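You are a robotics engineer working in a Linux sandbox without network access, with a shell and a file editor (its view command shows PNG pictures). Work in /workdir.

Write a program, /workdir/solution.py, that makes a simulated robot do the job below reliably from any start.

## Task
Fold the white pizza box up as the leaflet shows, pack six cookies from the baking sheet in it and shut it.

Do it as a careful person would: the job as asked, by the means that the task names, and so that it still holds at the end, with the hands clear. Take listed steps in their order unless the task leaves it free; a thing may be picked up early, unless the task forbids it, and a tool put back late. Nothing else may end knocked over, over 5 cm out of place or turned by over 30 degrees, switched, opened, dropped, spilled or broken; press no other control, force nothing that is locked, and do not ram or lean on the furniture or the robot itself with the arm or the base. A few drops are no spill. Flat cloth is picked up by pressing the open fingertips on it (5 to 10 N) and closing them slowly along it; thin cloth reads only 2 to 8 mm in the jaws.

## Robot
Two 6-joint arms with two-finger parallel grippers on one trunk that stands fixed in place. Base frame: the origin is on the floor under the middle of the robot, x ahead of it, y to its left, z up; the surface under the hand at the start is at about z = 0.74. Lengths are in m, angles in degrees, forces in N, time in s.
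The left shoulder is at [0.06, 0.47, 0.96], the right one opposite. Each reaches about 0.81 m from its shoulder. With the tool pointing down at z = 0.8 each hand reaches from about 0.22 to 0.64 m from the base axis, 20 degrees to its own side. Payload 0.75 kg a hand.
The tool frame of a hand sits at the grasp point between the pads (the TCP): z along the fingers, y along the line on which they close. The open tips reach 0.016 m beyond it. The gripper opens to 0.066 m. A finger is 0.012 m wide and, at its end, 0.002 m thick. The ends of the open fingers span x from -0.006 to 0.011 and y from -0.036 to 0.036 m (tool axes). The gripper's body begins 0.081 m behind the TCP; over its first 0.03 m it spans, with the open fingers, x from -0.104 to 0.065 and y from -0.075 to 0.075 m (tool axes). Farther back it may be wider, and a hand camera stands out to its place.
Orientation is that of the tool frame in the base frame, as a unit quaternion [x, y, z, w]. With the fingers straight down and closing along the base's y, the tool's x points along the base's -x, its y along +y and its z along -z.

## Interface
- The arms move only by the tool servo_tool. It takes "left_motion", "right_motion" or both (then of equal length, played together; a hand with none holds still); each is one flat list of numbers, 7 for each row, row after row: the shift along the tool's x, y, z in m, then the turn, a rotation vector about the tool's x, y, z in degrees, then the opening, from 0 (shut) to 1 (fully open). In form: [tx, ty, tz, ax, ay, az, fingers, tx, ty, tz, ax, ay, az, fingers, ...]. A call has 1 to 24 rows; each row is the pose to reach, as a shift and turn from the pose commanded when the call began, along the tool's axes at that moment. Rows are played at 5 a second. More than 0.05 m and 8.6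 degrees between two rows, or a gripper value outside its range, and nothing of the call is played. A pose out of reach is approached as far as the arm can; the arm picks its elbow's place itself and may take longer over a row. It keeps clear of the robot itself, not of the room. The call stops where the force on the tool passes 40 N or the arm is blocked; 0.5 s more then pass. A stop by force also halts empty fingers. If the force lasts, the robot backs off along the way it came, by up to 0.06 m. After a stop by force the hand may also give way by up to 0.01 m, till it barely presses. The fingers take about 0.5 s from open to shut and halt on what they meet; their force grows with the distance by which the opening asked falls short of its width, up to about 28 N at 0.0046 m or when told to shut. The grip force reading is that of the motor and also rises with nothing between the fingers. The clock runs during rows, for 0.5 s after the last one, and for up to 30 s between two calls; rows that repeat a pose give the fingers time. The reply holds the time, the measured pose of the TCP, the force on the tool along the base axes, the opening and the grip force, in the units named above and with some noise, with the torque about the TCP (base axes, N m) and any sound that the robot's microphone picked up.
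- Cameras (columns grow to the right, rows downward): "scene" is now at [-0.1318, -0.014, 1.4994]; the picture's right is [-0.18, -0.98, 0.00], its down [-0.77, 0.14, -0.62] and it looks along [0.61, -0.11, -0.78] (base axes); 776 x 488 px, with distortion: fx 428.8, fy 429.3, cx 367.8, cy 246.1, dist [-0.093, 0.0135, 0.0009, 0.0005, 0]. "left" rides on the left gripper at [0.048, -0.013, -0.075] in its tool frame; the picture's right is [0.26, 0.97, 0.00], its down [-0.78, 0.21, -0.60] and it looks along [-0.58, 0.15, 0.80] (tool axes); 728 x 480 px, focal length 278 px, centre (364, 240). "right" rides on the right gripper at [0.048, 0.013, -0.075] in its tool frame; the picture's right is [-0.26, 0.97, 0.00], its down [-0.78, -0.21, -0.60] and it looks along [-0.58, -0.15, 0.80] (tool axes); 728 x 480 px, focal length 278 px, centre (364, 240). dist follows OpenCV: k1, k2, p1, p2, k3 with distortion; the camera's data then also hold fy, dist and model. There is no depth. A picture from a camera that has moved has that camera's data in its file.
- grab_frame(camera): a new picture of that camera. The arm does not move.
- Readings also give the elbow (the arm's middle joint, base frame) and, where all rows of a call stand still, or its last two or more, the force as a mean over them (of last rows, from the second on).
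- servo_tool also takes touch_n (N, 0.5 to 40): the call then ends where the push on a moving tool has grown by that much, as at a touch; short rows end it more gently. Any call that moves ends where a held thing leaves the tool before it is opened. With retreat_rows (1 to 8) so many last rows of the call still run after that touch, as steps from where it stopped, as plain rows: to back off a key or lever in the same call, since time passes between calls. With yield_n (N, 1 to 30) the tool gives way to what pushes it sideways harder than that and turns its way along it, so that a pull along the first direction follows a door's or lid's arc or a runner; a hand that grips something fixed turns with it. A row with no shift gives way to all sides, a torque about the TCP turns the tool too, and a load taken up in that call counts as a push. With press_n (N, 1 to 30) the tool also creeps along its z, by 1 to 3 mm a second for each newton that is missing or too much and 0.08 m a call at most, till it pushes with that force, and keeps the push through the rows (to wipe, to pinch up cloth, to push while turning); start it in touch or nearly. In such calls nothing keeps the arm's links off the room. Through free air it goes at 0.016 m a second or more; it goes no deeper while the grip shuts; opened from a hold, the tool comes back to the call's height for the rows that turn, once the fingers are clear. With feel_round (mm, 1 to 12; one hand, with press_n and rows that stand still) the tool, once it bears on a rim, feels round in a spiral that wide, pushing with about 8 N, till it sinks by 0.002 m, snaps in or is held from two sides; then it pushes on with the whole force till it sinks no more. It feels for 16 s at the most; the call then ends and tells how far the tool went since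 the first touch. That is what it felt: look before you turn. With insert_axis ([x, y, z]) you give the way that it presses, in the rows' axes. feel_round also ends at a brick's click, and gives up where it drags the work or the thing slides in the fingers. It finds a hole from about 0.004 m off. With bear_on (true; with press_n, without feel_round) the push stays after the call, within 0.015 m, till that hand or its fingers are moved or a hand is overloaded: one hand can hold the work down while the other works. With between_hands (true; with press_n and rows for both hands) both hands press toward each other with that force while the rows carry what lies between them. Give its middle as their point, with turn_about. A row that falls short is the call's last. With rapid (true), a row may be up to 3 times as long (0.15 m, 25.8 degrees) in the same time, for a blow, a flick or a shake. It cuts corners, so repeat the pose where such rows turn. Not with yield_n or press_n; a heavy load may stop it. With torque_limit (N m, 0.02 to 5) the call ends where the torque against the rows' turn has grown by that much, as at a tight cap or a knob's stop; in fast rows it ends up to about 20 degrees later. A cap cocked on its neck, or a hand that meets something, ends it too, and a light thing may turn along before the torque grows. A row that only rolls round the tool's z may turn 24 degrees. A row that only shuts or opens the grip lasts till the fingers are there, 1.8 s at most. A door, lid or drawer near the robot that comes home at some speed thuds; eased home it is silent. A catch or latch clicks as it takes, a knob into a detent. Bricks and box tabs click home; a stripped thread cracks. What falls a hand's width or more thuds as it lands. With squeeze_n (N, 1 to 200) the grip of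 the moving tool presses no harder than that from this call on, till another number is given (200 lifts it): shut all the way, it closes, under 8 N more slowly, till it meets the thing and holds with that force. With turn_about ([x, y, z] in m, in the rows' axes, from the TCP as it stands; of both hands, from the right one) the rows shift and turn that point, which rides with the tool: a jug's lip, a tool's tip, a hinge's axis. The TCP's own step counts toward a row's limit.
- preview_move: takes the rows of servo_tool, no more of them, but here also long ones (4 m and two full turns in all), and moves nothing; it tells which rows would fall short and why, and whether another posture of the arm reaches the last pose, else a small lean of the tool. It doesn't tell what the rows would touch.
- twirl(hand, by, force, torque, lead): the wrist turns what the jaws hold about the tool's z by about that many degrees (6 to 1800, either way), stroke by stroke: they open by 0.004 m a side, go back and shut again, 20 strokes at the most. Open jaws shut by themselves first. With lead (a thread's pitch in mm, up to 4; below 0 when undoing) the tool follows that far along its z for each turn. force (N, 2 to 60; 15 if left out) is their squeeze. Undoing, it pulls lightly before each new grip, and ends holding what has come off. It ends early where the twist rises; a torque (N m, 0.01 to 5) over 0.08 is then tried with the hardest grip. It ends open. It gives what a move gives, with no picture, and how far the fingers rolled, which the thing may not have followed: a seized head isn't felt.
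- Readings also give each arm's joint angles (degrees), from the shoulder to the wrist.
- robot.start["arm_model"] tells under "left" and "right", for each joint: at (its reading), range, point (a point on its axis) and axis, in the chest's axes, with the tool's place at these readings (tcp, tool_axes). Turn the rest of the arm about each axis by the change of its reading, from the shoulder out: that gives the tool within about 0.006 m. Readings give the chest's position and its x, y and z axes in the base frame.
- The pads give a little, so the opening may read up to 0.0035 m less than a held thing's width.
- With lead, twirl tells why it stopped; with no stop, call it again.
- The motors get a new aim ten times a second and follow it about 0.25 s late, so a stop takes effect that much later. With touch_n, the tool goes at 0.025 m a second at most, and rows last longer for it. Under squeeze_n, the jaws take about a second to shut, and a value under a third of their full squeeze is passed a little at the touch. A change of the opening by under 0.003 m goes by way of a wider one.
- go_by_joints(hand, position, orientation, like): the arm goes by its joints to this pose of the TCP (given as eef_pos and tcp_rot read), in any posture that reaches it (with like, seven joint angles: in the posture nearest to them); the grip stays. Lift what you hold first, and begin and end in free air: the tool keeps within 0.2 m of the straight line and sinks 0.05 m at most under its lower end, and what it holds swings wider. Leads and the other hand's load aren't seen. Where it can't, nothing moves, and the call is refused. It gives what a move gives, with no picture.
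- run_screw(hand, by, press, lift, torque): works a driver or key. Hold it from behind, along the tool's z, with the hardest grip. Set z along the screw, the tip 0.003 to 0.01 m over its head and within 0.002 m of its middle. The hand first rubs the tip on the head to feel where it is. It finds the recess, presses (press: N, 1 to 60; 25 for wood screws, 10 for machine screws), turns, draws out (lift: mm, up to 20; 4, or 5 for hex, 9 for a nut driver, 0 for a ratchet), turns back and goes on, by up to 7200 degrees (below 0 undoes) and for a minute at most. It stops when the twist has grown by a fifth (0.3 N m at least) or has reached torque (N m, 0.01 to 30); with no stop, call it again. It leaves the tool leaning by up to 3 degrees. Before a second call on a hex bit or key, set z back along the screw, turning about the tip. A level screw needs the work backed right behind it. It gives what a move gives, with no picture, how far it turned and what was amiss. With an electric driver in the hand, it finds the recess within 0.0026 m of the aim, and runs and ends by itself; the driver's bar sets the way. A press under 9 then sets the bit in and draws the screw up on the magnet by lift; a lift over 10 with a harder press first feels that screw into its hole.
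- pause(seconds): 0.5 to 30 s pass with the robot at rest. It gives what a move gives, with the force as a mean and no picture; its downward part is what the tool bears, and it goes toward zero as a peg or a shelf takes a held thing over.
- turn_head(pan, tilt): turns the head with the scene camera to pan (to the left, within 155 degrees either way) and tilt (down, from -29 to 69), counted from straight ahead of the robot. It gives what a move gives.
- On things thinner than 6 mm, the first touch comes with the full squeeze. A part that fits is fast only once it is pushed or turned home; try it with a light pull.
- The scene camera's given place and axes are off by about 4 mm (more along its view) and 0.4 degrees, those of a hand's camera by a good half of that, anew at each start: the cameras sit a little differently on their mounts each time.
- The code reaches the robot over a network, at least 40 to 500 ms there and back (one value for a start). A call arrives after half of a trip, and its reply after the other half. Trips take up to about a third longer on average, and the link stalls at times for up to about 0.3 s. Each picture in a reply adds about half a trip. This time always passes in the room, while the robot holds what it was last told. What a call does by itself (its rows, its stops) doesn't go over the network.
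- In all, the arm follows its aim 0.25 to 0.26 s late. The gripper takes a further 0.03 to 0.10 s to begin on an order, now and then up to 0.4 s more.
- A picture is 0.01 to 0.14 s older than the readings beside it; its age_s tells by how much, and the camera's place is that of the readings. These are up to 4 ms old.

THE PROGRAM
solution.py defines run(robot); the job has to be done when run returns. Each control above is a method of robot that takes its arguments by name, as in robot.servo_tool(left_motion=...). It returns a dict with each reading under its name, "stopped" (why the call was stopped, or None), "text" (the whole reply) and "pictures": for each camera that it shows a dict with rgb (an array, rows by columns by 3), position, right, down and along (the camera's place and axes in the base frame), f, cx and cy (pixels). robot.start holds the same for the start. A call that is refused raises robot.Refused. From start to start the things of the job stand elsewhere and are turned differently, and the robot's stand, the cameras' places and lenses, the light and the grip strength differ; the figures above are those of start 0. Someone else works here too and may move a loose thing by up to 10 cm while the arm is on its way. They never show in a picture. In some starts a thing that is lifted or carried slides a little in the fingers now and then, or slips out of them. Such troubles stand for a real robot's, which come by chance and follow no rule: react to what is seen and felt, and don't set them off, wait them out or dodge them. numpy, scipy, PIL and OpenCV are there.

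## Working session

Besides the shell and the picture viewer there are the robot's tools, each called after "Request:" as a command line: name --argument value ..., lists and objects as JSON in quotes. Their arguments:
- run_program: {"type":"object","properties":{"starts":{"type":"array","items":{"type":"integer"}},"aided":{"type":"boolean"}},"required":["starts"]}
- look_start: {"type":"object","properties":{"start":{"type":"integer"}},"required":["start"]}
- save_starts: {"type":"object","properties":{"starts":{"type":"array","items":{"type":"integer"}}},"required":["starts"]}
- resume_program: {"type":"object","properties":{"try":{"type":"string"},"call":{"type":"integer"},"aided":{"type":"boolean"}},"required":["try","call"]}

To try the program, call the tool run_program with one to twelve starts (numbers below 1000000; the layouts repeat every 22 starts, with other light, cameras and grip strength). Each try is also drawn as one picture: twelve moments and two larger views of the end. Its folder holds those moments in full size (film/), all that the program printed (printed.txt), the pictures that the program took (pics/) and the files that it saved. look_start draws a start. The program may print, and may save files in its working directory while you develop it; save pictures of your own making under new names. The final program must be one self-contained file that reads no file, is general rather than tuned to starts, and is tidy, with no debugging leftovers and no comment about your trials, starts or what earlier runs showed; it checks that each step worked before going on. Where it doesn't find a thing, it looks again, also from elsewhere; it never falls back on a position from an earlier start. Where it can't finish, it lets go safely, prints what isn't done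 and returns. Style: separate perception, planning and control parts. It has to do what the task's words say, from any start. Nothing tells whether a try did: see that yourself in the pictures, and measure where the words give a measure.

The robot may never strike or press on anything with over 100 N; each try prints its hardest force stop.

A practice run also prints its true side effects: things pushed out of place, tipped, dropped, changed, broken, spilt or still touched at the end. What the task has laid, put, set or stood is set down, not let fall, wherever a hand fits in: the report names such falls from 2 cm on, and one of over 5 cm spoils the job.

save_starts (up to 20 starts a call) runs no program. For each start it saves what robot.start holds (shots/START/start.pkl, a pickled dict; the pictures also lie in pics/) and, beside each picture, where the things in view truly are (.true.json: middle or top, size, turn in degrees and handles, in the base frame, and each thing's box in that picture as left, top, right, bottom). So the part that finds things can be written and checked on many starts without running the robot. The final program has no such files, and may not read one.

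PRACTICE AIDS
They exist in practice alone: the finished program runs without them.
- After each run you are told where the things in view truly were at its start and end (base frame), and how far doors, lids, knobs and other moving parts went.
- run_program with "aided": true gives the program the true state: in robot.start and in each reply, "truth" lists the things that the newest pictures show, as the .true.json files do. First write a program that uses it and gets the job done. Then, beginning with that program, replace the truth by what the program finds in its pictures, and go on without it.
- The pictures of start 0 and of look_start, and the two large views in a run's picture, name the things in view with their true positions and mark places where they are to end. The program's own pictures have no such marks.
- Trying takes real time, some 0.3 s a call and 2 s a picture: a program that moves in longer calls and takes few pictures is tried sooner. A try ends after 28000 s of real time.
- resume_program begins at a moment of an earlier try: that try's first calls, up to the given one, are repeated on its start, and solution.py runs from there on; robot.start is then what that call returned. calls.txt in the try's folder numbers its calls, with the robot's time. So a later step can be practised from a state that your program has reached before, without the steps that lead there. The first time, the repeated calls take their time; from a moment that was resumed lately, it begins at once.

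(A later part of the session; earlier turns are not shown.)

```bash
cd /workdir; cat src/d_planning.py
```

```text
# ============================================================================
# Planning
# ============================================================================
# Each `..._poses(box, option)` gives the poses of one manoeuvre; the Planner picks the option and the box's place.

SENSES = (1, -1)
SIDES = ("right side", "left side")
SLOTS = [(-52, 32), (52, 32), (0, 56), (0, -6), (-52, -36), (52, -36)]      # the cookies' places in the box, mm


def upright(axes, sense):
    """Fingers down along these axes' z and closing along their x."""
    return axes @ tool_axes(-UP, vec(sense, 0, 0))


def outward(arm, point):
    return unit(vec(*(point - arm.joints.shoulder)[:2], 0))


def leaning_poses(arm, box, option):
    """Shut fingers at a point (mm on the box), leaning away from the shoulder to reach it."""
    point, lean, yaw = option
    tip = box.at(*point)
    pose = Pose(tip, turn(cross(outward(arm, tip), UP) * lean) @ box.axes @ rot_z(yaw) @ DOWN, 0)
    return [pose] if point[2] > 5 else [shifted(pose, UP * 0.06), pose._replace(press=15)]


class Lever:
    """Lifts a flap off the table: one finger pins the card inside the crease, the other squeezes
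    the flap's free edge, and the hand rolls about the pinning finger."""

    def __init__(self, box, name, option):
        self.along, self.sense = option
        self.origin, self.axes = box.hinge(name)
        self.length = PANELS[name].length * MM
        self.angle = max(box.angles[name], 0)
        self.inset = self.rise = 0.0
        out, up = self.card(self.angle, self.length)
        self.inset = min(0.026, 0.063 + max(0, up - 0.012) * 0.12 - out)

    def card(self, angle, radius):
        """A point of the flap's underside, outward and upward from the pinning fingertip."""
        return (self.inset + radius * cos(angle) + HALF_CARD * sin(angle),
                radius * sin(angle) - HALF_CARD * (1 + cos(angle)))

    def pose(self, roll, width, above=0.0, inward=0.0):
        axes = upright(self.axes @ rot_y(-roll), self.sense)
        pin = vec(-self.inset - inward, self.along, self.rise + above + HALF_CARD + 2 * MM * max(0, sin(roll)))
        return Pose(self.origin + self.axes @ pin + axes[:, 1] * self.sense * (width / 2 + MM), axes, width, 0,
                    -self.sense * (width / 2 + 2 * MM))

    def width_at(self, angle, roll):
        out, up = self.card(angle, np.linspace(0, self.length, 193))
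        height = up * cos(roll) - out * sin(roll)
        reach = out * cos(roll) + up * sin(roll) - np.maximum(0, height - 0.012) * 0.12
        return (reach[height >= 0].max() if (height >= 0).any() else reach[-1]) - 2 * MM

    def stroke(self, first_roll, peak, most_roll):
        """Rolls of the hand and widths of the jaws that keep the edge at one spot of the finger."""
        out, up = self.card(self.angle, self.length)
        spot = max(0, up * cos(first_roll) - out * sin(first_roll)) if self.angle >= 2 else 0
        steps = []
        for angle in np.arange(self.angle, peak, 0.5):
            out, up = self.card(angle, self.length)
            roll = math.degrees(math.atan2(up, out) - math.asin(min(1, spot / math.hypot(out, up))))
            if steps and (roll > most_roll or angle - roll > 88):
                break
            steps.append((max(roll, first_roll) + 1e-4 * len(steps), self.width_at(angle, roll), angle))
        return np.array(steps).T

    def most_roll(self, arm):
        angles = None
        for roll in range(0, 44, 2):
            angles, miss = arm.joints.inverse(*self.pose(roll, 0.05)[:2], angles)
            if roll > 20 and (miss > 1e-4 or not 14 < angles[4] - arm.errors[4] < 123 or angles[2] < 30):
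                return roll - 2
        return 42


def lever_poses(box, option):
    lever = Lever(box.bent({option[0]: 0}), option[0], option[1:])
    return ([lever.pose(0, OPEN, 0.03), lever.pose(-2.6, OPEN)._replace(press=15)]
            + [lever.pose(roll, 0.055) for roll in (14, 21, 27, 33, 39)])


def overbend_poses(box, option):
    """Pinch a half raised flap from its free edge and swing it well past upright."""
    name, start, peak, along, sense = option
    origin, axes = box.hinge(name)
    length, now = PANELS[name].length * MM, max(box.angles[name], start - 17)
    outset = 0.6 * length * (cos(now) - cos(start))

    def pose(angle, rise, opening):
        flap = axes @ rot_y(-angle)
        return Pose(origin + axes @ vec(outset, along, rise) + flap[:, 0] * (length - 0.019),
                    tool_axes(-flap[:, 0], flap[:, 2] * sense), opening)

    grip = pose(start, length * (sin(now) - sin(start)), 0.046)
    return [backed(grip, 0.03), grip] + [pose(angle, min(i, 2) * MM, 0)
                                         for i, angle in enumerate(np.linspace(start, peak, 9)) if i]


def flatten_poses(box, option):
    """Push an upright wing over by its top edge with the shut fingers, nearly flat onto the lid."""
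    name, along, yaw = option
    origin, axes = box.hinge(name)
    return [Pose(origin + axes @ vec(np.interp(angle, [90, 120, 150], [0, 3.5, 7]) * MM, along,
                                     HALF_CARD * abs(cos(angle)))
                 + (axes @ rot_y(-angle))[:, 0] * PANELS[name].length * MM, axes @ rot_z(yaw) @ DOWN, 0,
                 np.interp(angle, [85, 105, 130, 155], [5, 9, 9, 4]), 0)
            for angle in np.linspace(box.angles[name], 163, 13)]


def ear_poses(box, option):
    """Pinch an ear from above and swing it in, well past square."""
    name, sense = option
    origin, axes = box.bent({PANELS[name].parent: 86}).hinge(name)
    up = axes[:, 1] * np.sign(axes[2, 1])
    ears = [axes @ rot_y(-angle) for angle in np.linspace(box.angles[name], 165, 9)]
    poses = [Pose(origin + ear[:, 0] * 0.044 + up * 0.009, tool_axes(-up, ear[:, 2] * sense), 0) for ear in ears]
    return [backed(poses[0], 0.031, opening=0.035), poses[0]._replace(opening=0.035)] + poses[1:]


def wall_poses(box, option):
    """Pinch a side wall from above: `along` is toward the lid, `tip_in` and `tip_back` lean the hand."""
    name, along, sense, tip_in, tip_back = option
    origin, axes = box.hinge(name)
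    toward_lid = np.sign(axes[:, 1] @ box.axes[:, 1])
    outset = 0 if tip_in else 0.028 * cos(box.angles[name])
    grip = Pose(origin + axes @ vec(outset, along * toward_lid, 0.022 if tip_in else 0.027),
                upright(axes @ rot_y(tip_in) @ rot_x(-tip_back * toward_lid), sense), 0.05,
                10 if tip_back else None)
    return [backed(grip, 0.04, press=None), grip]


def front_pose(box, point, lean, width, along, sense, sideways=0):
    """The inner fingertip at `point` (inward and up from the front crease), the other `width` outside it."""
    origin, axes = box.hinge("front")
    tool = upright(axes @ rot_y(lean) @ rot_x(sideways), sense)
    return Pose(origin + axes @ vec(-point[0], along, point[1]) + tool[:, 1] * sense * (width / 2 + MM), tool, width)


def scoop_poses(box, option):
    """Slip one finger under the lifted front of the blank and raise it."""
    peak, along, sense = option
    points = [(-125, 30), (-122, 4), (-87, 4)] + [(-87 * cos(a) - 3 * sin(a), max(4, 87 * sin(a) - 3 * cos(a)))
                                                  for a in np.linspace(10, peak, 7)]
    poses = [front_pose(box, vec(*point) * MM, 44, -2 * MM, along, sense) for point in points]
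    return [shifted(pose, -pose.axes[:, 1] * sense * 0.034, opening=OPEN) for pose in poses]


def on_inner_wall(front, bend, radius):
    """A point of the inner wall's outer face, when it is bent by `bend` against the front wall."""
    return sum(length * MM * vec(-cos(angle), sin(angle)) for length, angle in (
        (48.2, front), (6.9, front + min(bend * 0.85, 90)), (radius, front + bend), (1.5, front + bend - 90)))


# The roll of the inner wall: its bend, where the finger bears on it (mm), and the hand's lean.
ROLL = [(0, 36, 35), (22, 35, 33), (45, 33, 30), (68, 32, 27), (90, 32, 24), (105, 31, 21), (120, 30, 18),
        (135, 29, 14), (150, 28, 10), (165, 27, 6), (180, 26, 0)]


def roll_poses(box, option):
    """One finger stands the front up and rolls the inner wall over, while the other comes to back the front wall."""
    last_lean, along, sense, sideways = option
    front, bent = box.angles["front"], box.angles["rim"] + box.angles["inner"]

    def pose(point, lean, width):
        return front_pose(box, point, lean, width, along, sense, sideways)

    if bent < 60:
        edge = on_inner_wall(front, bent, 47)
        poses = [pose(edge + vec(-14, -4) * MM, 40, 0.012), pose(edge + vec(-12, -18) * MM, 40, 0.012),
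                 pose(on_inner_wall(front + 4, bent, 38), 40, 0.012),
                 pose(on_inner_wall((front + 90) / 2, bent, 38), 38, 0.012)]
    else:
        poses = [pose(on_inner_wall(front, bent, 26) + vec(0, rise), 21, OPEN) for rise in (0.035, 0.003)]
        for angle in np.linspace(front, 90, 4)[1:]:
            point = on_inner_wall(angle, bent, 31)
            width = (point - 0.0482 * vec(-cos(angle), sin(angle))) @ vec(cos(21), sin(21))
            poses.append(pose(point, 21, width + 0.006))
    for bend, radius, lean in ROLL:
        if bent < 60 or bend > bent:
            point, lean = on_inner_wall(90, max(bend, bent), radius), max(lean, last_lean)
            tight = (point[0] + HALF_CARD) / cos(lean) + np.interp(bend, [105, 150, 165], [14, 3, -2]) * MM
            poses.append(pose(point, lean, 0.03 if bend < 10 else 0.06 if bend <= 90 else tight))
    return poses


def lock_poses(box, option):
    """Press on the rim of the rolled wall, so that its tabs go home."""
    along, lean, sideways, sense = option
    origin, axes = box.hinge("front")
    pose = Pose(origin + axes @ vec(-0.006, along, 0.051),
                axes @ rot_y(-lean) @ rot_x(sideways) @ tool_axes(-UP, vec(0, sense, 0)), 0)
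    return [shifted(pose, UP * 0.02), pose._replace(press=10, lever=0)]


def cookie_poses(arm, top, option):
    lean, yaw, flip = option
    x, y, _ = outward(arm, top)
    axes = rot_z(math.degrees(math.atan2(y, x)) + yaw) @ rot_y(-lean) @ rot_z(flip) @ DOWN
    grip = Pose(top + UP * (MM - COOKIE_HEIGHT / 2) + axes[:, 2] * 0.006, axes, 0.054)
    return [shifted(grip, UP * 0.065), grip]


def tray_balls(box, cookies):
    """The tray's walls and these cookies, as points that a finger may come fairly close to."""
    line = np.linspace(-95, 95, 25)
    plan = [point for u in line for point in [(96, u), (-96, u), (u, -95), (u, -101)] + [(u, 98)] * int(abs(u) > 38)]
    points = [box.middle + np.array([(x, y, z) for x, y in plan for z in (30, 47)]) @ box.axes.T * MM]
    ring = np.radians(np.arange(0, 360, 20))
    points += [top + np.c_[np.cos(ring), np.sin(ring), np.full(18, -0.2)] * 0.021 for top in cookies]
    points = np.concatenate(points)
    return np.c_[points, np.full(len(points), -0.006)][None]


def slot_tops(box):
    return [box.at(x, y, 1.5) + UP * COOKIE_HEIGHT for x, y in SLOTS]


def anchor_poses(box, option):
    """Hold the tray down by the front wall's rim."""
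    lean, sideways, x = option
    pose = Pose(box.at(x, -99 + 5.5 * cos(lean), 49.7 + 5.5 * sin(lean)),
                box.axes @ rot_y(sideways) @ rot_x(lean) @ rot_z(-90) @ DOWN, 0)
    return [shifted(pose, UP * 0.02), pose._replace(press=10, lever=0)]


def on_lid(box, back, slope, x, reach, z):
    return box.bent({"back": back, "lid": slope - back}).point("lid", x, 150 + reach, z)


def raise_lid_poses(box, option):
    """Pinch the near wing and swing the lid up."""
    lean, sense = option
    back, first = box.angles["back"], box.angles["back"] + box.angles["lid"]
    poses = [Pose(on_lid(box, back + (slope - first) * 0.75, slope, 92, 115, 27),
                  upright(box.axes @ rot_x(np.interp(slope, [0, 45, 100], [0, lean * 0.8, lean])), sense), 0)
             for slope in np.linspace(first, lean + 50, 9)]
    return [backed(poses[0], 0.029, opening=0.04), poses[0]._replace(opening=0.04)] + poses[1:]


def sweep_poses(box, option):
    """Push the half raised lid over the tray from behind, with the shut fingers."""
    lean, yaw = option
    axes, poses = box.axes @ rot_x(-lean) @ rot_z(yaw) @ DOWN, []
    for slope in np.linspace(box.angles["back"] + box.angles["lid"] - 5, 138, 10):
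        behind = 1.5 + np.interp(slope, [90, 170], [5, 1]) + 22 * math.tan(math.radians(max(0, 115 - lean - slope)))
        poses.append(Pose(on_lid(box, min(88, slope - box.angles["lid"]), slope, -40,
                                 np.interp(slope, [60, 125], [170, 105]), -behind), axes, 0))
    return [shifted(poses[0], box.axes @ vec(0, 0.03, 0.02))] + poses


def backstop_poses(box, option):
    """Stand both open fingers behind the back wall."""
    lean, yaw = option
    return [Pose(box.at(30, y, z), box.axes @ rot_x(-lean) @ rot_z(yaw) @ DOWN, 0.06) for y, z in ((135, 40), (108, 24))]


def tuck_poses(box, option):
    """One finger bears on the lid while the other, in front of the flap, steers the flap in behind the front wall."""
    lean, sideways, x, sense = option
    width, loose = 0.05 - max(0, lean - 15) * 0.0009, box.angles["flap"]
    axes = box.axes @ rot_y(sideways) @ rot_x(lean) @ tool_axes(-UP, vec(0, sense, 0))
    span = vec(cos(lean), sin(lean)) * (width / MM + 2)
    poses = []
    for ajar, flap, ahead, above in [(42, loose, 14, 25), (40, loose, 12, 0), (30, loose, 10, 0), (24, loose, 4, 0),
                                     (20, (loose + 106) / 2, 0, 0), (16.5, 106, 0, 0), (12, 106, 0, 0),
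                                     (8, 104, 0, 0), (7.5, 104, 14, 0), (5, 104, 22, 0), (2, 104, 22, 0),
                                     (-1, 104, 22, 0)]:
        forward, normal = vec(-cos(ajar), sin(ajar)), vec(sin(ajar), cos(ajar))
        flap_normal = forward * sin(flap) + normal * cos(flap)
        crease = vec(101.5, 48.5) + 192.5 * forward
        outer = np.linalg.solve([normal, flap_normal], [1.5 + 5 * abs(sin(sideways)) - normal @ span, 1.5])
        poses.append(Pose(box.at(x, *(crease + outer + forward * ahead + normal * above + span / 2)), axes, width))
    return poses


class Plan(namedtuple("Plan", "cost arm build option")):
    def poses(self, box):
        return self.build(box, self.option)

    def body(self, box, index=-1):
        pose = self.poses(box)[index]
        return self.arm.body(self.arm.joints.inverse(pose.tip, pose.axes)[0], 0)


def gap_between(body, other):
    gaps = [np.linalg.norm(ours[:, None, :3] - theirs[:, :3], axis=2) - ours[:, None, 3] - theirs[:, 3]
            for ours, theirs in zip(body, other)]
    return min(gap.min() for gap in gaps)


def cheapest(plans):
    return min(plans, key=lambda plan: plan.cost)


class Planner:
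    """Chooses among the ways to do a manoeuvre by their strain: under 10 is easy, from 100 on out of reach."""

    def __init__(self, table, left, right):
        self.table, self.left, self.right = table, left, right

    def strain(self, arm, poses, obstacle, bound, among_things):
        postures, angles, cost = [], None, 0
        for pose in poses:
            angles, miss = arm.joints.inverse(pose.tip, pose.axes, angles)
            if miss > MM:
                return 100 + miss * 1e3
            _, shoulder, elbow, _, wrist, spin = angles
            cost = max(cost, 0.02 * abs(spin) + max(0, abs(spin) - 140) + 5 * max(0, wrist - 120)
                       + 3 * (max(0, 16 - wrist + arm.errors[4]) + max(0, 32 - elbow) + max(0, shoulder - 66)))
            if cost >= bound:
                return cost
            postures.append(angles)
        worst = 0
        for pose, angles in zip(poses, postures):
            body = arm.body(angles, 0.05 if pose.opening is None else pose.opening)
            worst = max(worst, -2e3 * self.clearance(body, pose, obstacle, among_things))
            if cost + worst >= bound:
                break
        return cost + worst

    def clearance(self, body, pose, obstacle, among_things):
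        true = body[0]
        radius, height = true[:, 3], true[:, 2] - TABLE
        low = body[..., 2] - body[..., 3] < PLATE_TOP + 0.03
        gaps = [(height - radius)[8:].min() - 0.028,
                (body[..., 0] - body[..., 3] - PLATE_EDGE + MM)[low].min(initial=1),
                (self.table.distance("standing", true) + 0.3 * height - radius)[height < 0.3].min(initial=1) + 0.01]
        if not among_things:
            beside = np.maximum(0, self.table.distance("things", true) + 0.008)
            gaps.append((np.hypot(beside, np.maximum(0, height - 0.022)) - radius).min())
        if pose.press:
            gaps.append(self.table.distance("edge", true[[0, 4]]).min() - 0.012)
        if obstacle is not None:
            gaps.append(gap_between(body, obstacle) - 0.012)
        return min(gaps)

    def choose(self, arm, box, build, options, obstacle=None, step=0.7, among_things=False):
        """The least strained option; each later one counts `step` more."""
        best, bound = None, math.inf
        for rank, option in enumerate(options):
            if rank * step >= bound:
                break
            cost = self.strain(arm, build(box, option), obstacle, bound - rank * step, among_things)
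            if cost + rank * step < bound:
                best, bound = Plan(cost, arm, build, option), cost + rank * step
        return best

    def either_arm(self, plan_for):
        plan = plan_for(self.right)
        return plan if plan.cost < 8 else cheapest([plan, plan_for(self.left)])

    def leaning(self, arm, box, points, yaws, least=0):
        options = [(point, lean, yaw) for lean in range(least, 46, 5) for point in points for yaw in yaws]
        return self.choose(arm, box, functools.partial(leaning_poses, arm), options, step=0.2)

    def pin(self, arm, box, y):
        return self.leaning(arm, box, [(x, y, 1.5) for x in (0, 40, -40)], (180, 0, 90, -90))

    def lever(self, box, name):
        spots = (0, 0.02, -0.02, 0.04, -0.04) + ((0.052, -0.052) if "wing" in name else (0.06, -0.06))
        options = list(itertools.product([name], spots, SENSES))
        return self.either_arm(lambda arm: self.choose(arm, box, lever_poses, options))

    def overbend(self, box, name, quick=False):
        now = box.angles[name]
        starts = {max(now, start) for start in ((66,) if quick else (58, 66, 74, 82, 90))}
        options = sorted(itertools.product([name], starts, (136,) if quick else range(136, 115, -5),
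                                           (0, 0.03, -0.03, 0.055, -0.055), SENSES),
                         key=lambda o: 0.8 * max(0, o[1] - 17 - now) + 0.15 * o[1] - o[2] + 40 * abs(o[3]))
        return self.either_arm(lambda arm: self.choose(arm, box, overbend_poses, options, step=0.08))

    def flatten(self, box, name):
        options = list(itertools.product([name], (0, 0.03, -0.03), (0, 180)))
        return self.either_arm(lambda arm: self.choose(arm, box, flatten_poses, options))

    def ear(self, box, name):
        def plan_for(arm):
            return self.choose(arm, box, ear_poses, [(name, sense) for sense in SENSES])
        return plan_for(self.right) if "back" in name else self.either_arm(plan_for)

    def scoop(self, box):
        """The right hand lifts the blank by a side wall, and the left scoops the front up."""
        lifts = [("right side", along, sense, tip_in, 0) for tip_in in (3, 10) for along in (0.06, 0.04)
                 for sense in SENSES]
        lift = self.choose(self.right, box, wall_poses, lifts)
        options = list(itertools.product((96, 85, 75), (0.04, 0.02), SENSES))
        return lift, self.choose(self.left, box, scoop_poses, options, lift.body(box))

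    def roll(self, box, quick=False):
        """The right hand holds a side wall down, the left rolls the front, and the right then locks it."""
        options = sorted(itertools.product((0, 6) if quick else (0, 4, 8), (0.05, 0.02, 0), SENSES, (0, -15, -30, -42)),
                         key=lambda o: 2 * o[0] - 0.3 * o[3] - 80 * o[1])
        holds = [self.choose(self.right, box, wall_poses, [(name, along, sense, -3, lean)])
                 for name in SIDES for along, lean in ((0.055, 25), (0.03, 20)) for sense in SENSES]
        holds = [hold for hold in holds if hold.cost < 15] or [cheapest(holds)]
        best = None
        for rank, hold in enumerate(holds[:2] if quick else holds):
            if best is None or best[0] > 0.7 * rank + 5:
                roll = self.choose(self.left, box, roll_poses, options, hold.body(box), 0.15)
                lock = self.lock(box, roll.body(box))
                cost = hold.cost + roll.cost + lock.cost + 0.15 * options.index(roll.option) + 0.7 * rank
                best = (cost, hold, roll, lock) if best is None or cost < best[0] else best
        return best[1:]

    def lock(self, box, obstacle):
        options = [(along, lean, sideways, sense) for lean in (20, 30)
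                   for along, sideways in ((-0.07, 0), (-0.07, 15), (-0.08, 25), (-0.08, 35)) for sense in SENSES]
        return self.choose(self.right, box, lock_poses, options, obstacle)

    def cookie(self, arm, top, obstacle, leans):
        options = [(lean, yaw, flip) for lean in leans for yaw in (0, 20, -20, 45, -45, 70, -70, 90, -90)
                   if lean == 0 or abs(yaw) < 50 for flip in (180, 0)]
        return self.choose(arm, top, functools.partial(cookie_poses, arm), options, obstacle, 0.05, True)

    def packing_cost(self, box):
        """How hard the first and the farthest places in the tray are for the left hand, or else for the right."""
        tops, cost = slot_tops(box), 0
        for i in (0, 2, 4):
            obstacle = tray_balls(box, tops[:i])
            by_left = self.cookie(self.left, tops[i], obstacle, range(0, 31, 10)).cost
            if by_left > 6:
                by_left = min(by_left, 4 + self.cookie(self.right, tops[i], obstacle, range(0, 31, 10)).cost)
            cost += by_left
        return cost

    def anchor(self, box):
        return self.choose(self.left, box, anchor_poses, list(itertools.product((35, 42), (0, 15), (0, 30))))

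    def raise_lid(self, box, obstacle):
        return self.choose(self.right, box, raise_lid_poses, list(itertools.product((45, 38, 30, 22), SENSES)), obstacle)

    def sweep(self, box, obstacle):
        options = list(itertools.product((38, 30, 22, 15), (90, -90, 180, 0)))
        return self.choose(self.right, box, sweep_poses, options, obstacle)

    def backstop(self, box):
        return self.choose(self.right, box, backstop_poses, list(itertools.product((35, 28), (90, -90))))

    def tuck(self, box, obstacle):
        options = [(lean, sideways, 45, sense) for sideways in (0, 12, 24) for lean in (15, 20, 25) for sense in SENSES]
        return self.choose(self.left, box, tuck_poses, options, obstacle)

    def closing_cost(self, box):
        anchor, ajar = self.anchor(box), box.bent({"back": 30, "lid": 4})
        sweep = self.sweep(ajar, anchor.body(box))
        plans = [anchor, self.raise_lid(box, anchor.body(box)), sweep, self.backstop(box),
                 self.tuck(box, sweep.body(ajar))]
        return sum(max(0, plan.cost - 3) for plan in plans)

    def carry(self, box, goal):
        """A grip on a side wall that works both here and at the goal."""
        def both_ends(start, option):
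            return wall_poses(start, option) + wall_poses(goal, option)[::-1]

        options = [(name, along, sense, 0, 0) for along in (0, 0.03, -0.03, 0.06, -0.06)
                   for name in SIDES if box.angles[name] > 60 for sense in SENSES]
        if not options:
            return self.either_arm(lambda arm: self.drag(arm, box, goal))
        return self.either_arm(lambda arm: self.choose(arm, box, both_ends, options))

    def drag(self, arm, box, goal):
        """The flat blank has no wall to hold it by: it is slid along under the fingertips."""
        def both_ends(start, option):
            hover, down = leaning_poses(arm, start, option)
            return [hover, down, shifted(down, goal.middle - start.middle)]

        options = [((0, y, 1.5), lean, yaw) for y in (80, 50) for lean in (0, 15) for yaw in (0, 180, 90)]
        return self.choose(arm, box, both_ends, options)

    def crowding(self, box):
        """A cost for touching other things or hanging over the table's edge."""
        origins, axes = box.frames()
        points = np.einsum("nij,nj->ni", axes[EDGE_PANEL], EDGE_POINT) + origins[EDGE_PANEL]
        room = self.table.distance("things", points[points[:, 2] < TABLE + 0.035]).min()
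        return 1e3 * (max(0, 0.006 - room) + max(0, 0.075 - self.table.distance("edge", box.middle)))

    def place(self, box, cost_at):
        """A nearby place where `cost_at` is low, with the plan to carry the box there; None if it is best left."""
        best, bound = None, cost_at(box) + self.crowding(box) - 5
        if bound < 8:
            return None
        turnable = any(box.angles[name] > 60 for name in SIDES)
        places = [(2 + 25 * math.hypot(x - box.x, y - box.y) + 0.04 * abs(yaw - box.yaw) + 0.1 * abs(yaw - 180), x, y, yaw)
                  for x in np.arange(0.31, 0.5, 0.015) for y in box.y + np.arange(-0.21, 0.22, 0.015)
                  for yaw in (range(150, 211, 10) if turnable else [box.yaw])]
        tried = 0
        for cost, x, y, yaw in sorted(places):
            if cost >= bound or tried > 250:
                break
            goal = box.placed(x, y, yaw)
            cost += self.crowding(goal)
            if cost >= bound:
                continue
            tried += 1
            cost += max(0, cost_at(goal) - 5)
            for slip in (0.012, -0.012):
                if cost < bound:
                    cost += min(4, 0.3 * max(0, cost_at(box.placed(x + slip, y, yaw)) - 5))
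            if cost < bound:
                carry = self.carry(box, goal)
                cost += max(0, carry.cost - 5)
                if cost < bound:
                    best, bound = carry, cost
        return best
```

```bash
cd /workdir; head -330 src/e_job.py
```

```text
# ============================================================================
# The job
# ============================================================================

class Unfinished(Exception):
    """A step could not be done in several tries."""


def front_guesses():
    """Shapes of the front wall with the inner wall anywhere from straight to rolled in."""
    return [{"front": front, "rim": bend * (0.4 + bend / 1700), "inner": bend * (0.6 - bend / 1700)}
            for front in range(0, 96, 5) for bend in range(0, 181, 10) if front > 25 or bend < 30]


def lid_guesses(lowest=0):
    return [{"lid": lid, "back": back} for back in range(0, 91, 5) for lid in range(-6, 97, 4) if back + lid >= lowest]


class Job:
    def __init__(self, robot):
        self.link = Link(robot)
        self.arms = self.left, self.right = Arm(self.link, "left"), Arm(self.link, "right")
        self.eyes = Eyes(self.link, self.arms)
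        self.planner = Planner(self.eyes.table, self.left, self.right)
        self.misses = Counter()

    @property
    def box(self):
        return self.eyes.box

    def angle(self, *names):
        return sum(self.box.angles[name] for name in names)

    def run(self):
        self.survey()
        self.calibrate()
        for name in sorted(SIDES, key=lambda side: self.raising_cost(side, self.box)):
            self.fold_up(name, 74)
        for name in ("left back ear", "right back ear", "left front ear", "right front ear"):
            self.fold_ear(name)
        self.fold_front()
        for name, goal in (("left wing", WING_ANGLE), ("flap", 47), ("right wing", WING_ANGLE)):
            self.fold_up(name, goal)
        self.pack()
        self.close_lid()

    # --- trying, looking and getting about ---

    def persist(self, what, done, act, tries, guesses=tuple):
        """Act until `done`; after a setback get clear, look afresh with these guesses, and go on from there."""
        for _ in range(tries):
            if done():
                return
            try:
                act()
            except Setback as setback:
                print(f"{what}: {setback}")
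                self.stand_clear()
                self.look_afresh(what, guesses())
        if not done():
            raise Unfinished(what)

    def stand_clear(self):
        for arm in self.arms:
            if not arm.parked:
                arm.withdraw()
        for arm in self.arms * 2:
            with contextlib.suppress(Setback):
                self.park(arm)

    def look_afresh(self, what, guesses):
        others = [angles_between(name, -2, 100, 4) for name in CREASES if self.angle(name) > 3
                  and name not in ("rim", "inner") and "ear" not in name
                  and not any(name in options[0] for options in guesses)]
        for y, more in ((None, []), (0, []), (200, []), (None, others), (100, others)):
            with contextlib.suppress(Setback):
                if y is not None:
                    height = (self.box.top() - TABLE) / MM + 90
                    plan = self.planner.leaning(self.right, self.box, [(x, y, height) for x in (0, 50, -50)], (180, 0))
                    self.travel(self.right, plan.poses(self.box)[0])
                self.eyes.look(None if y is None else self.right, list(guesses) + more, 6)
                return
        raise Unfinished(f"{what}: the box cannot be made out")

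    def travel(self, arm, pose, hold=1):
        height = TABLE + 0.25 if self.box is None else max(TABLE + 0.09, self.box.top() + 0.045)
        arm.travel(pose, height, hold)

    def park(self, arm):
        if not arm.parked:
            side = 1 if arm is self.left else -1
            self.travel(arm, Pose(vec(0.29, side * 0.46, 0.99), rot_z(-side * 30) @ DOWN, press=0), hold=0)
            arm.parked = True

    def make_way_for(self, arm):
        self.park(self.left if arm is self.right else self.right)

    def approach(self, plan, hover=lambda poses: poses[0], alone=True):
        """Go to a plan's first pose, look again from there, and give its poses for the box as it is now."""
        if plan.cost >= 100:
            raise Setback("out of reach")
        before = self.box
        if alone:
            self.make_way_for(plan.arm)
        self.travel(plan.arm, hover(plan.poses(before))._replace(press=0))
        self.eyes.look(plan.arm)
        if math.dist(before.middle, self.box.middle) > 0.012 or abs(before.yaw - self.box.yaw) > 4:
            raise Setback("the box has been moved")
        return plan.poses(self.box)

    def pinch(self, arm, pose, squeeze=200):
        arm.reach(pose._replace(press=0))
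        if not 0.3 * MM < arm.shut(squeeze) < 6 * MM:
            raise Setback("the fingers missed the card")

    def arrange(self, cost_at):
        """Move the box, if need be, to where the next manoeuvre is easy."""
        plan = self.planner.place(self.box, cost_at)
        if plan is None:
            return
        arm, poses = plan.arm, self.approach(plan)
        if poses[1].press:
            arm.move([shifted(poses[1], UP * 8 * MM, press=0), shifted(poses[1], UP * MM, press=6, lever=0)])
            arm.move([shifted(poses[2], UP * MM, press=6)], step=0.006, hold=3)
            arm.move([shifted(arm.aim(), UP * rise, press=0) for rise in (0.004, 0.05)], hold=0)
            shift, spin = poses[2].tip - poses[1].tip, 0
        else:
            self.pinch(arm, poses[1])
            arm.move([shifted(poses[2], UP * MM, opening=0)], step=0.012, swing=3)
            arm.let_go(0.05, 0.04)
            spin = turn_of(poses[2].axes @ poses[1].axes.T)[2]
            shift = poses[2].tip + rot_z(spin) @ (self.box.middle - poses[1].tip) - self.box.middle
        self.eyes.box = self.box.placed(self.box.x + shift[0], self.box.y + shift[1], self.box.yaw + spin)
        self.eyes.look(arm, give=5)

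    # --- finding the blank and calibrating the arms ---

    def survey(self):
        for arm in self.arms:
            self.park(arm)
        for pan, tilt in ((-12, 54), (15, 54), (-35, 54), (-12, 42)):
            self.link.call("turn_head", pan=pan, tilt=tilt)
            if self.eyes.find_blank():
                return
        raise Unfinished("finding the flat box")

    def calibrate(self):
        stations = {self.right: ([(0, 30, 190, 0, 0), (20, -60, 110, 0, 0), (-50, 20, 110, 70, 15), (40, 60, 110, -60, 0),
                                  (-30, 240, 110, -100, 0), (-20, 150, 120, 180, 10)], 30),
                    self.left: ([(0, -150, 190, 90, 0), (30, -190, 120, 90, 0), (0, -120, 120, 140, 25),
                                 (50, -150, 120, 40, 10), (0, -80, 140, 180, 15)], -128)}
        for arm, (views, tap_y) in stations.items():
            todo = itertools.cycle(views)
            self.persist(f"calibrating the {arm.hand} arm",
                         lambda: sum(sight.arm is arm for sight in self.eyes.sights) >= len(views) - 1,
                         lambda: self.take_sight(arm, *next(todo)), 12)
            self.persist(f"touching down with the {arm.hand} hand", lambda: any(tap[0] is arm for tap in self.eyes.taps),
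                         lambda: self.take_tap(arm, tap_y), 3)

    def take_sight(self, arm, x, y, z, yaw, lean):
        points = [(x + dx, y + dy, z) for dy in (0, 40, -40) for dx in (0, 45, -45)]
        plan = self.planner.leaning(arm, self.box, points, [yaw + 180], lean)
        if plan.cost < 30:
            self.make_way_for(arm)
            self.travel(arm, plan.poses(self.box)[0]._replace(opening=OPEN))
            before = self.box
            self.eyes.look()
            if math.dist(before.middle, self.box.middle) < 3 * MM and abs(before.yaw - self.box.yaw) < 0.7:
                self.eyes.box = before
            self.eyes.sight(arm)

    def take_tap(self, arm, y):
        down = self.approach(self.planner.pin(arm, self.box, y))[1]
        arm.move([shifted(down, UP * 9 * MM, press=0)])
        for depth in vec(0, 4, 8) * MM:
            arm.move([shifted(down, -UP * depth, press=12, lever=0)], step=0.005, hold=2)
            if arm.true_pose().tip[2] > down.tip[2] - depth - 3 * MM:
                break
        self.eyes.tap(arm, down.tip[2])
        arm.move([shifted(down, UP * rise, press=0) for rise in (0.004, 0.03)])

    # --- sides, wings and flap ---

    def raising_cost(self, name, box):
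        cost = self.planner.lever(box, name).cost if box.angles[name] < 48 else 0
        if name != "flap":
            cost += self.planner.overbend(box.bent({name: max(60, box.angles[name])}), name, quick=True).cost
        return cost

    def fold_up(self, name, goal):
        def act():
            now = self.angle(name)
            if now >= 72 and "wing" in name:
                self.arrange(lambda box: self.planner.flatten(box, name).cost)
                return self.flatten(name)
            self.arrange(functools.partial(self.raising_cost, name))
            plan = self.planner.overbend(self.box, name) if now >= 48 else None
            if plan and now >= plan.option[1] - 17:
                return self.overbend(plan, name)
            return self.lever_up(name)

        self.persist(f"folding the {name} up", lambda: self.angle(name) >= goal, act, 16,
                     lambda: [angles_between(name, 0, 110)])

    def lever_up(self, name):
        plan = self.planner.lever(self.box, name)
        arm, lever = plan.arm, Lever(self.box, name, plan.option[1:])
        hover = lever.pose(0, OPEN, 0.012)
        here = arm.aim()
        if math.dist(here.tip, hover.tip) > 0.04 or np.linalg.norm(turn_of(here.axes.T @ hover.axes)) > 10:
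            self.approach(plan, lambda poses: shifted(hover, UP * 0.008))
            lever = Lever(self.box, name, plan.option[1:])
        try:
            self.stroke(arm, lever, name)
        except Stopped:
            self.misses[name, "force"] += 1
        here = arm.aim()
        arm.move([shifted(here, UP * 4 * MM, press=0), shifted(here, UP * 6 * MM, opening=OPEN),
                  lever.pose(0, OPEN, 0.012)], hold=0)
        highest = 14 if lever.angle < 3 else 50 if lever.angle < 12 else 85
        self.eyes.look(arm, [angles_between(name, max(0, lever.angle - 5), highest, 2)])
        self.misses[name] += self.angle(name) < 3

    def stroke(self, arm, lever, name):
        """One roll of the hand; the flap springs part of the way back after it."""
        flat, low = lever.angle < 3, lever.angle < 7.5
        roll = -2.6 if flat else -2.4 if low else -1.7
        press = (17 if flat else 16 if low else 15) * max(0.7, 0.88 ** self.misses[name, "force"])
        self.seat(arm, lever, roll, press)
        far = lever.axes[:, 0] @ outward(arm, lever.origin)
        inward = MM * (4 + 2 * far + 1.5 * min(self.misses[name], 2) if flat else 2 + 2 * max(0, far) * low)
        peak = 24 + lever.angle if flat else 95 if lever.angle < 12 else 125
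        rolls, widths, _ = lever.stroke(roll, peak, lever.most_roll(arm))
        grip = max(widths[-1] - (0.021 if flat else 0.014), 0.012)

        def pose(angle, shift, force):
            return lever.pose(angle, np.interp(angle, rolls, widths), 0, shift)._replace(opening=grip, press=force)

        def load(angle):
            return press + max(0, angle) * (0.45 if flat else 0.17)

        if flat:
            arm.move([pose(roll, 0, press)], hold=3, squeeze_n=8)
        arm.move([pose(roll, inward, press)], hold=2 if flat else 3, squeeze_n=14 if flat else 9 if low else 7)
        widths = widths + np.clip(arm.width() - widths[0], -4 * MM, 4 * MM)
        end = rolls[-1]
        up = (np.r_[roll + 0.4 * np.arange(1, 7), np.arange(roll + 3.4, end - 0.5, 1.2), end] if flat
              else np.r_[roll + 1, roll + 2.5, np.arange(roll + 4.5, end - 1, 3), end])
        arm.move([pose(angle, inward, load(angle)) for angle in up], hold=1 if flat else 4)
        down = np.linspace(end, roll + 3, int(end / 6) + 2)[1:]
        arm.move([pose(angle, 0, load(angle) * min(1, 0.2 + angle / 20)) for angle in down]
                 + [lever.pose(roll + 3, widths[0], MM)._replace(opening=grip), lever.pose(roll + 3, OPEN, MM)])

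    def seat(self, arm, lever, roll, press):
        """Set the open fingers down astride the flap, and find the height at which they press as wanted."""
        arm.reach(lever.pose(roll, OPEN, 5 * MM))
        arm.move([lever.pose(roll, OPEN)._replace(press=0.77 * press)])
        true = arm.true_pose()
        pin = true.tip - true.axes[:, 1] * lever.sense * (arm.width() / 2 + MM)
        lever.rise = np.clip(pin[2] - lever.origin[2] - HALF_CARD, -3 * MM, 3 * MM)
        for wanted in (0.8 * press, press):
            force = arm.reading("force")[2]
            if wanted == press and press - 1 < force < 30:
                break
            lever.rise += MM * (np.clip((force - 28) / 4, 0, 2) - np.clip((wanted + 1 - force) / 3, 0, 2))
            arm.move([lever.pose(roll, OPEN)._replace(press=press)])

    def overbend(self, plan, name):
        arm, poses = plan.arm, self.approach(plan)
        start, peak = plan.option[1:3]
        self.pinch(arm, poses[1])
        arm.move(poses[2:], step=0.012, swing=6, hold=2)
        self.link.wait(20 if name in SIDES else 12)
        arm.move([pose for pose, angle in zip(poses[:1:-1], np.linspace(peak, start, 9)) if angle > 0.6 * peak], hold=0)
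        arm.let_go(0.04, 0.03)
        self.eyes.look(arm, [angles_between(name, 50, 100)])

    def flatten(self, name):
        plan = self.planner.flatten(self.box, name)
        arm, poses = plan.arm, self.approach(plan, lambda poses: shifted(poses[0], UP * 0.012))
        arm.reach(shifted(poses[0], UP * 4 * MM, press=0))
        arm.move(poses[:1])
        arm.move(poses[1:], hold=2)
        self.link.wait(3)
        arm.move([shifted(pose, UP * 4 * MM, press=0) for pose in poses[-2:2:-1]]
                 + [shifted(poses[3], UP * 0.035, press=0)], hold=0)
        self.eyes.look(arm, [angles_between(name, 65, 112)])

    # --- ears and front ---

    def fold_ear(self, name):
        pinned = "back" in name

        def cost_at(box):
            return self.planner.ear(box, name).cost + (self.planner.pin(self.left, box, -150).cost if pinned else 0)

        def act():
            if not (pinned and self.left.press):
                self.unpin()
                self.arrange(cost_at)
            if pinned and not self.left.press:
                down = self.approach(self.planner.pin(self.left, self.box, -150))[1]
                self.left.move([shifted(down, UP * 8 * MM, press=0)])
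                self.left.move([shifted(down, UP * MM, lever=0)])
            plan = self.planner.ear(self.box, name)
            if pinned and plan.cost > 15 and not self.misses[name]:
                self.misses[name] += 1
                return self.unpin()
            arm, poses = plan.arm, self.approach(plan, alone=not pinned)
            self.pinch(arm, poses[1], 12)
            arm.move(poses[2:], step=0.012, swing=8, hold=2)
            self.link.wait(6)
            swung = np.linspace(self.angle(name), 165, 9)[1:]
            arm.move([pose for pose, angle in zip(poses[2:], swung) if angle > 80][::-1], hold=0)
            arm.let_go(0.025, 0.035)
            self.eyes.look(arm, [angles_between(name, 50, 115)], 5)

        self.persist(f"folding the {name} in", lambda: self.angle(name) >= 76, act, 6,
                     lambda: [angles_between(name, 0, 130)])

    def unpin(self):
        if self.left.press:
            here = self.left.aim()
            self.left.move([shifted(here, UP * rise, press=0) for rise in (0.003, 0.07)], hold=0)

    def fold_front(self):
        def act():
            if self.angle("front") < 28:
                self.arrange(lambda box: sum(plan.cost for plan in self.planner.scoop(box)))
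```

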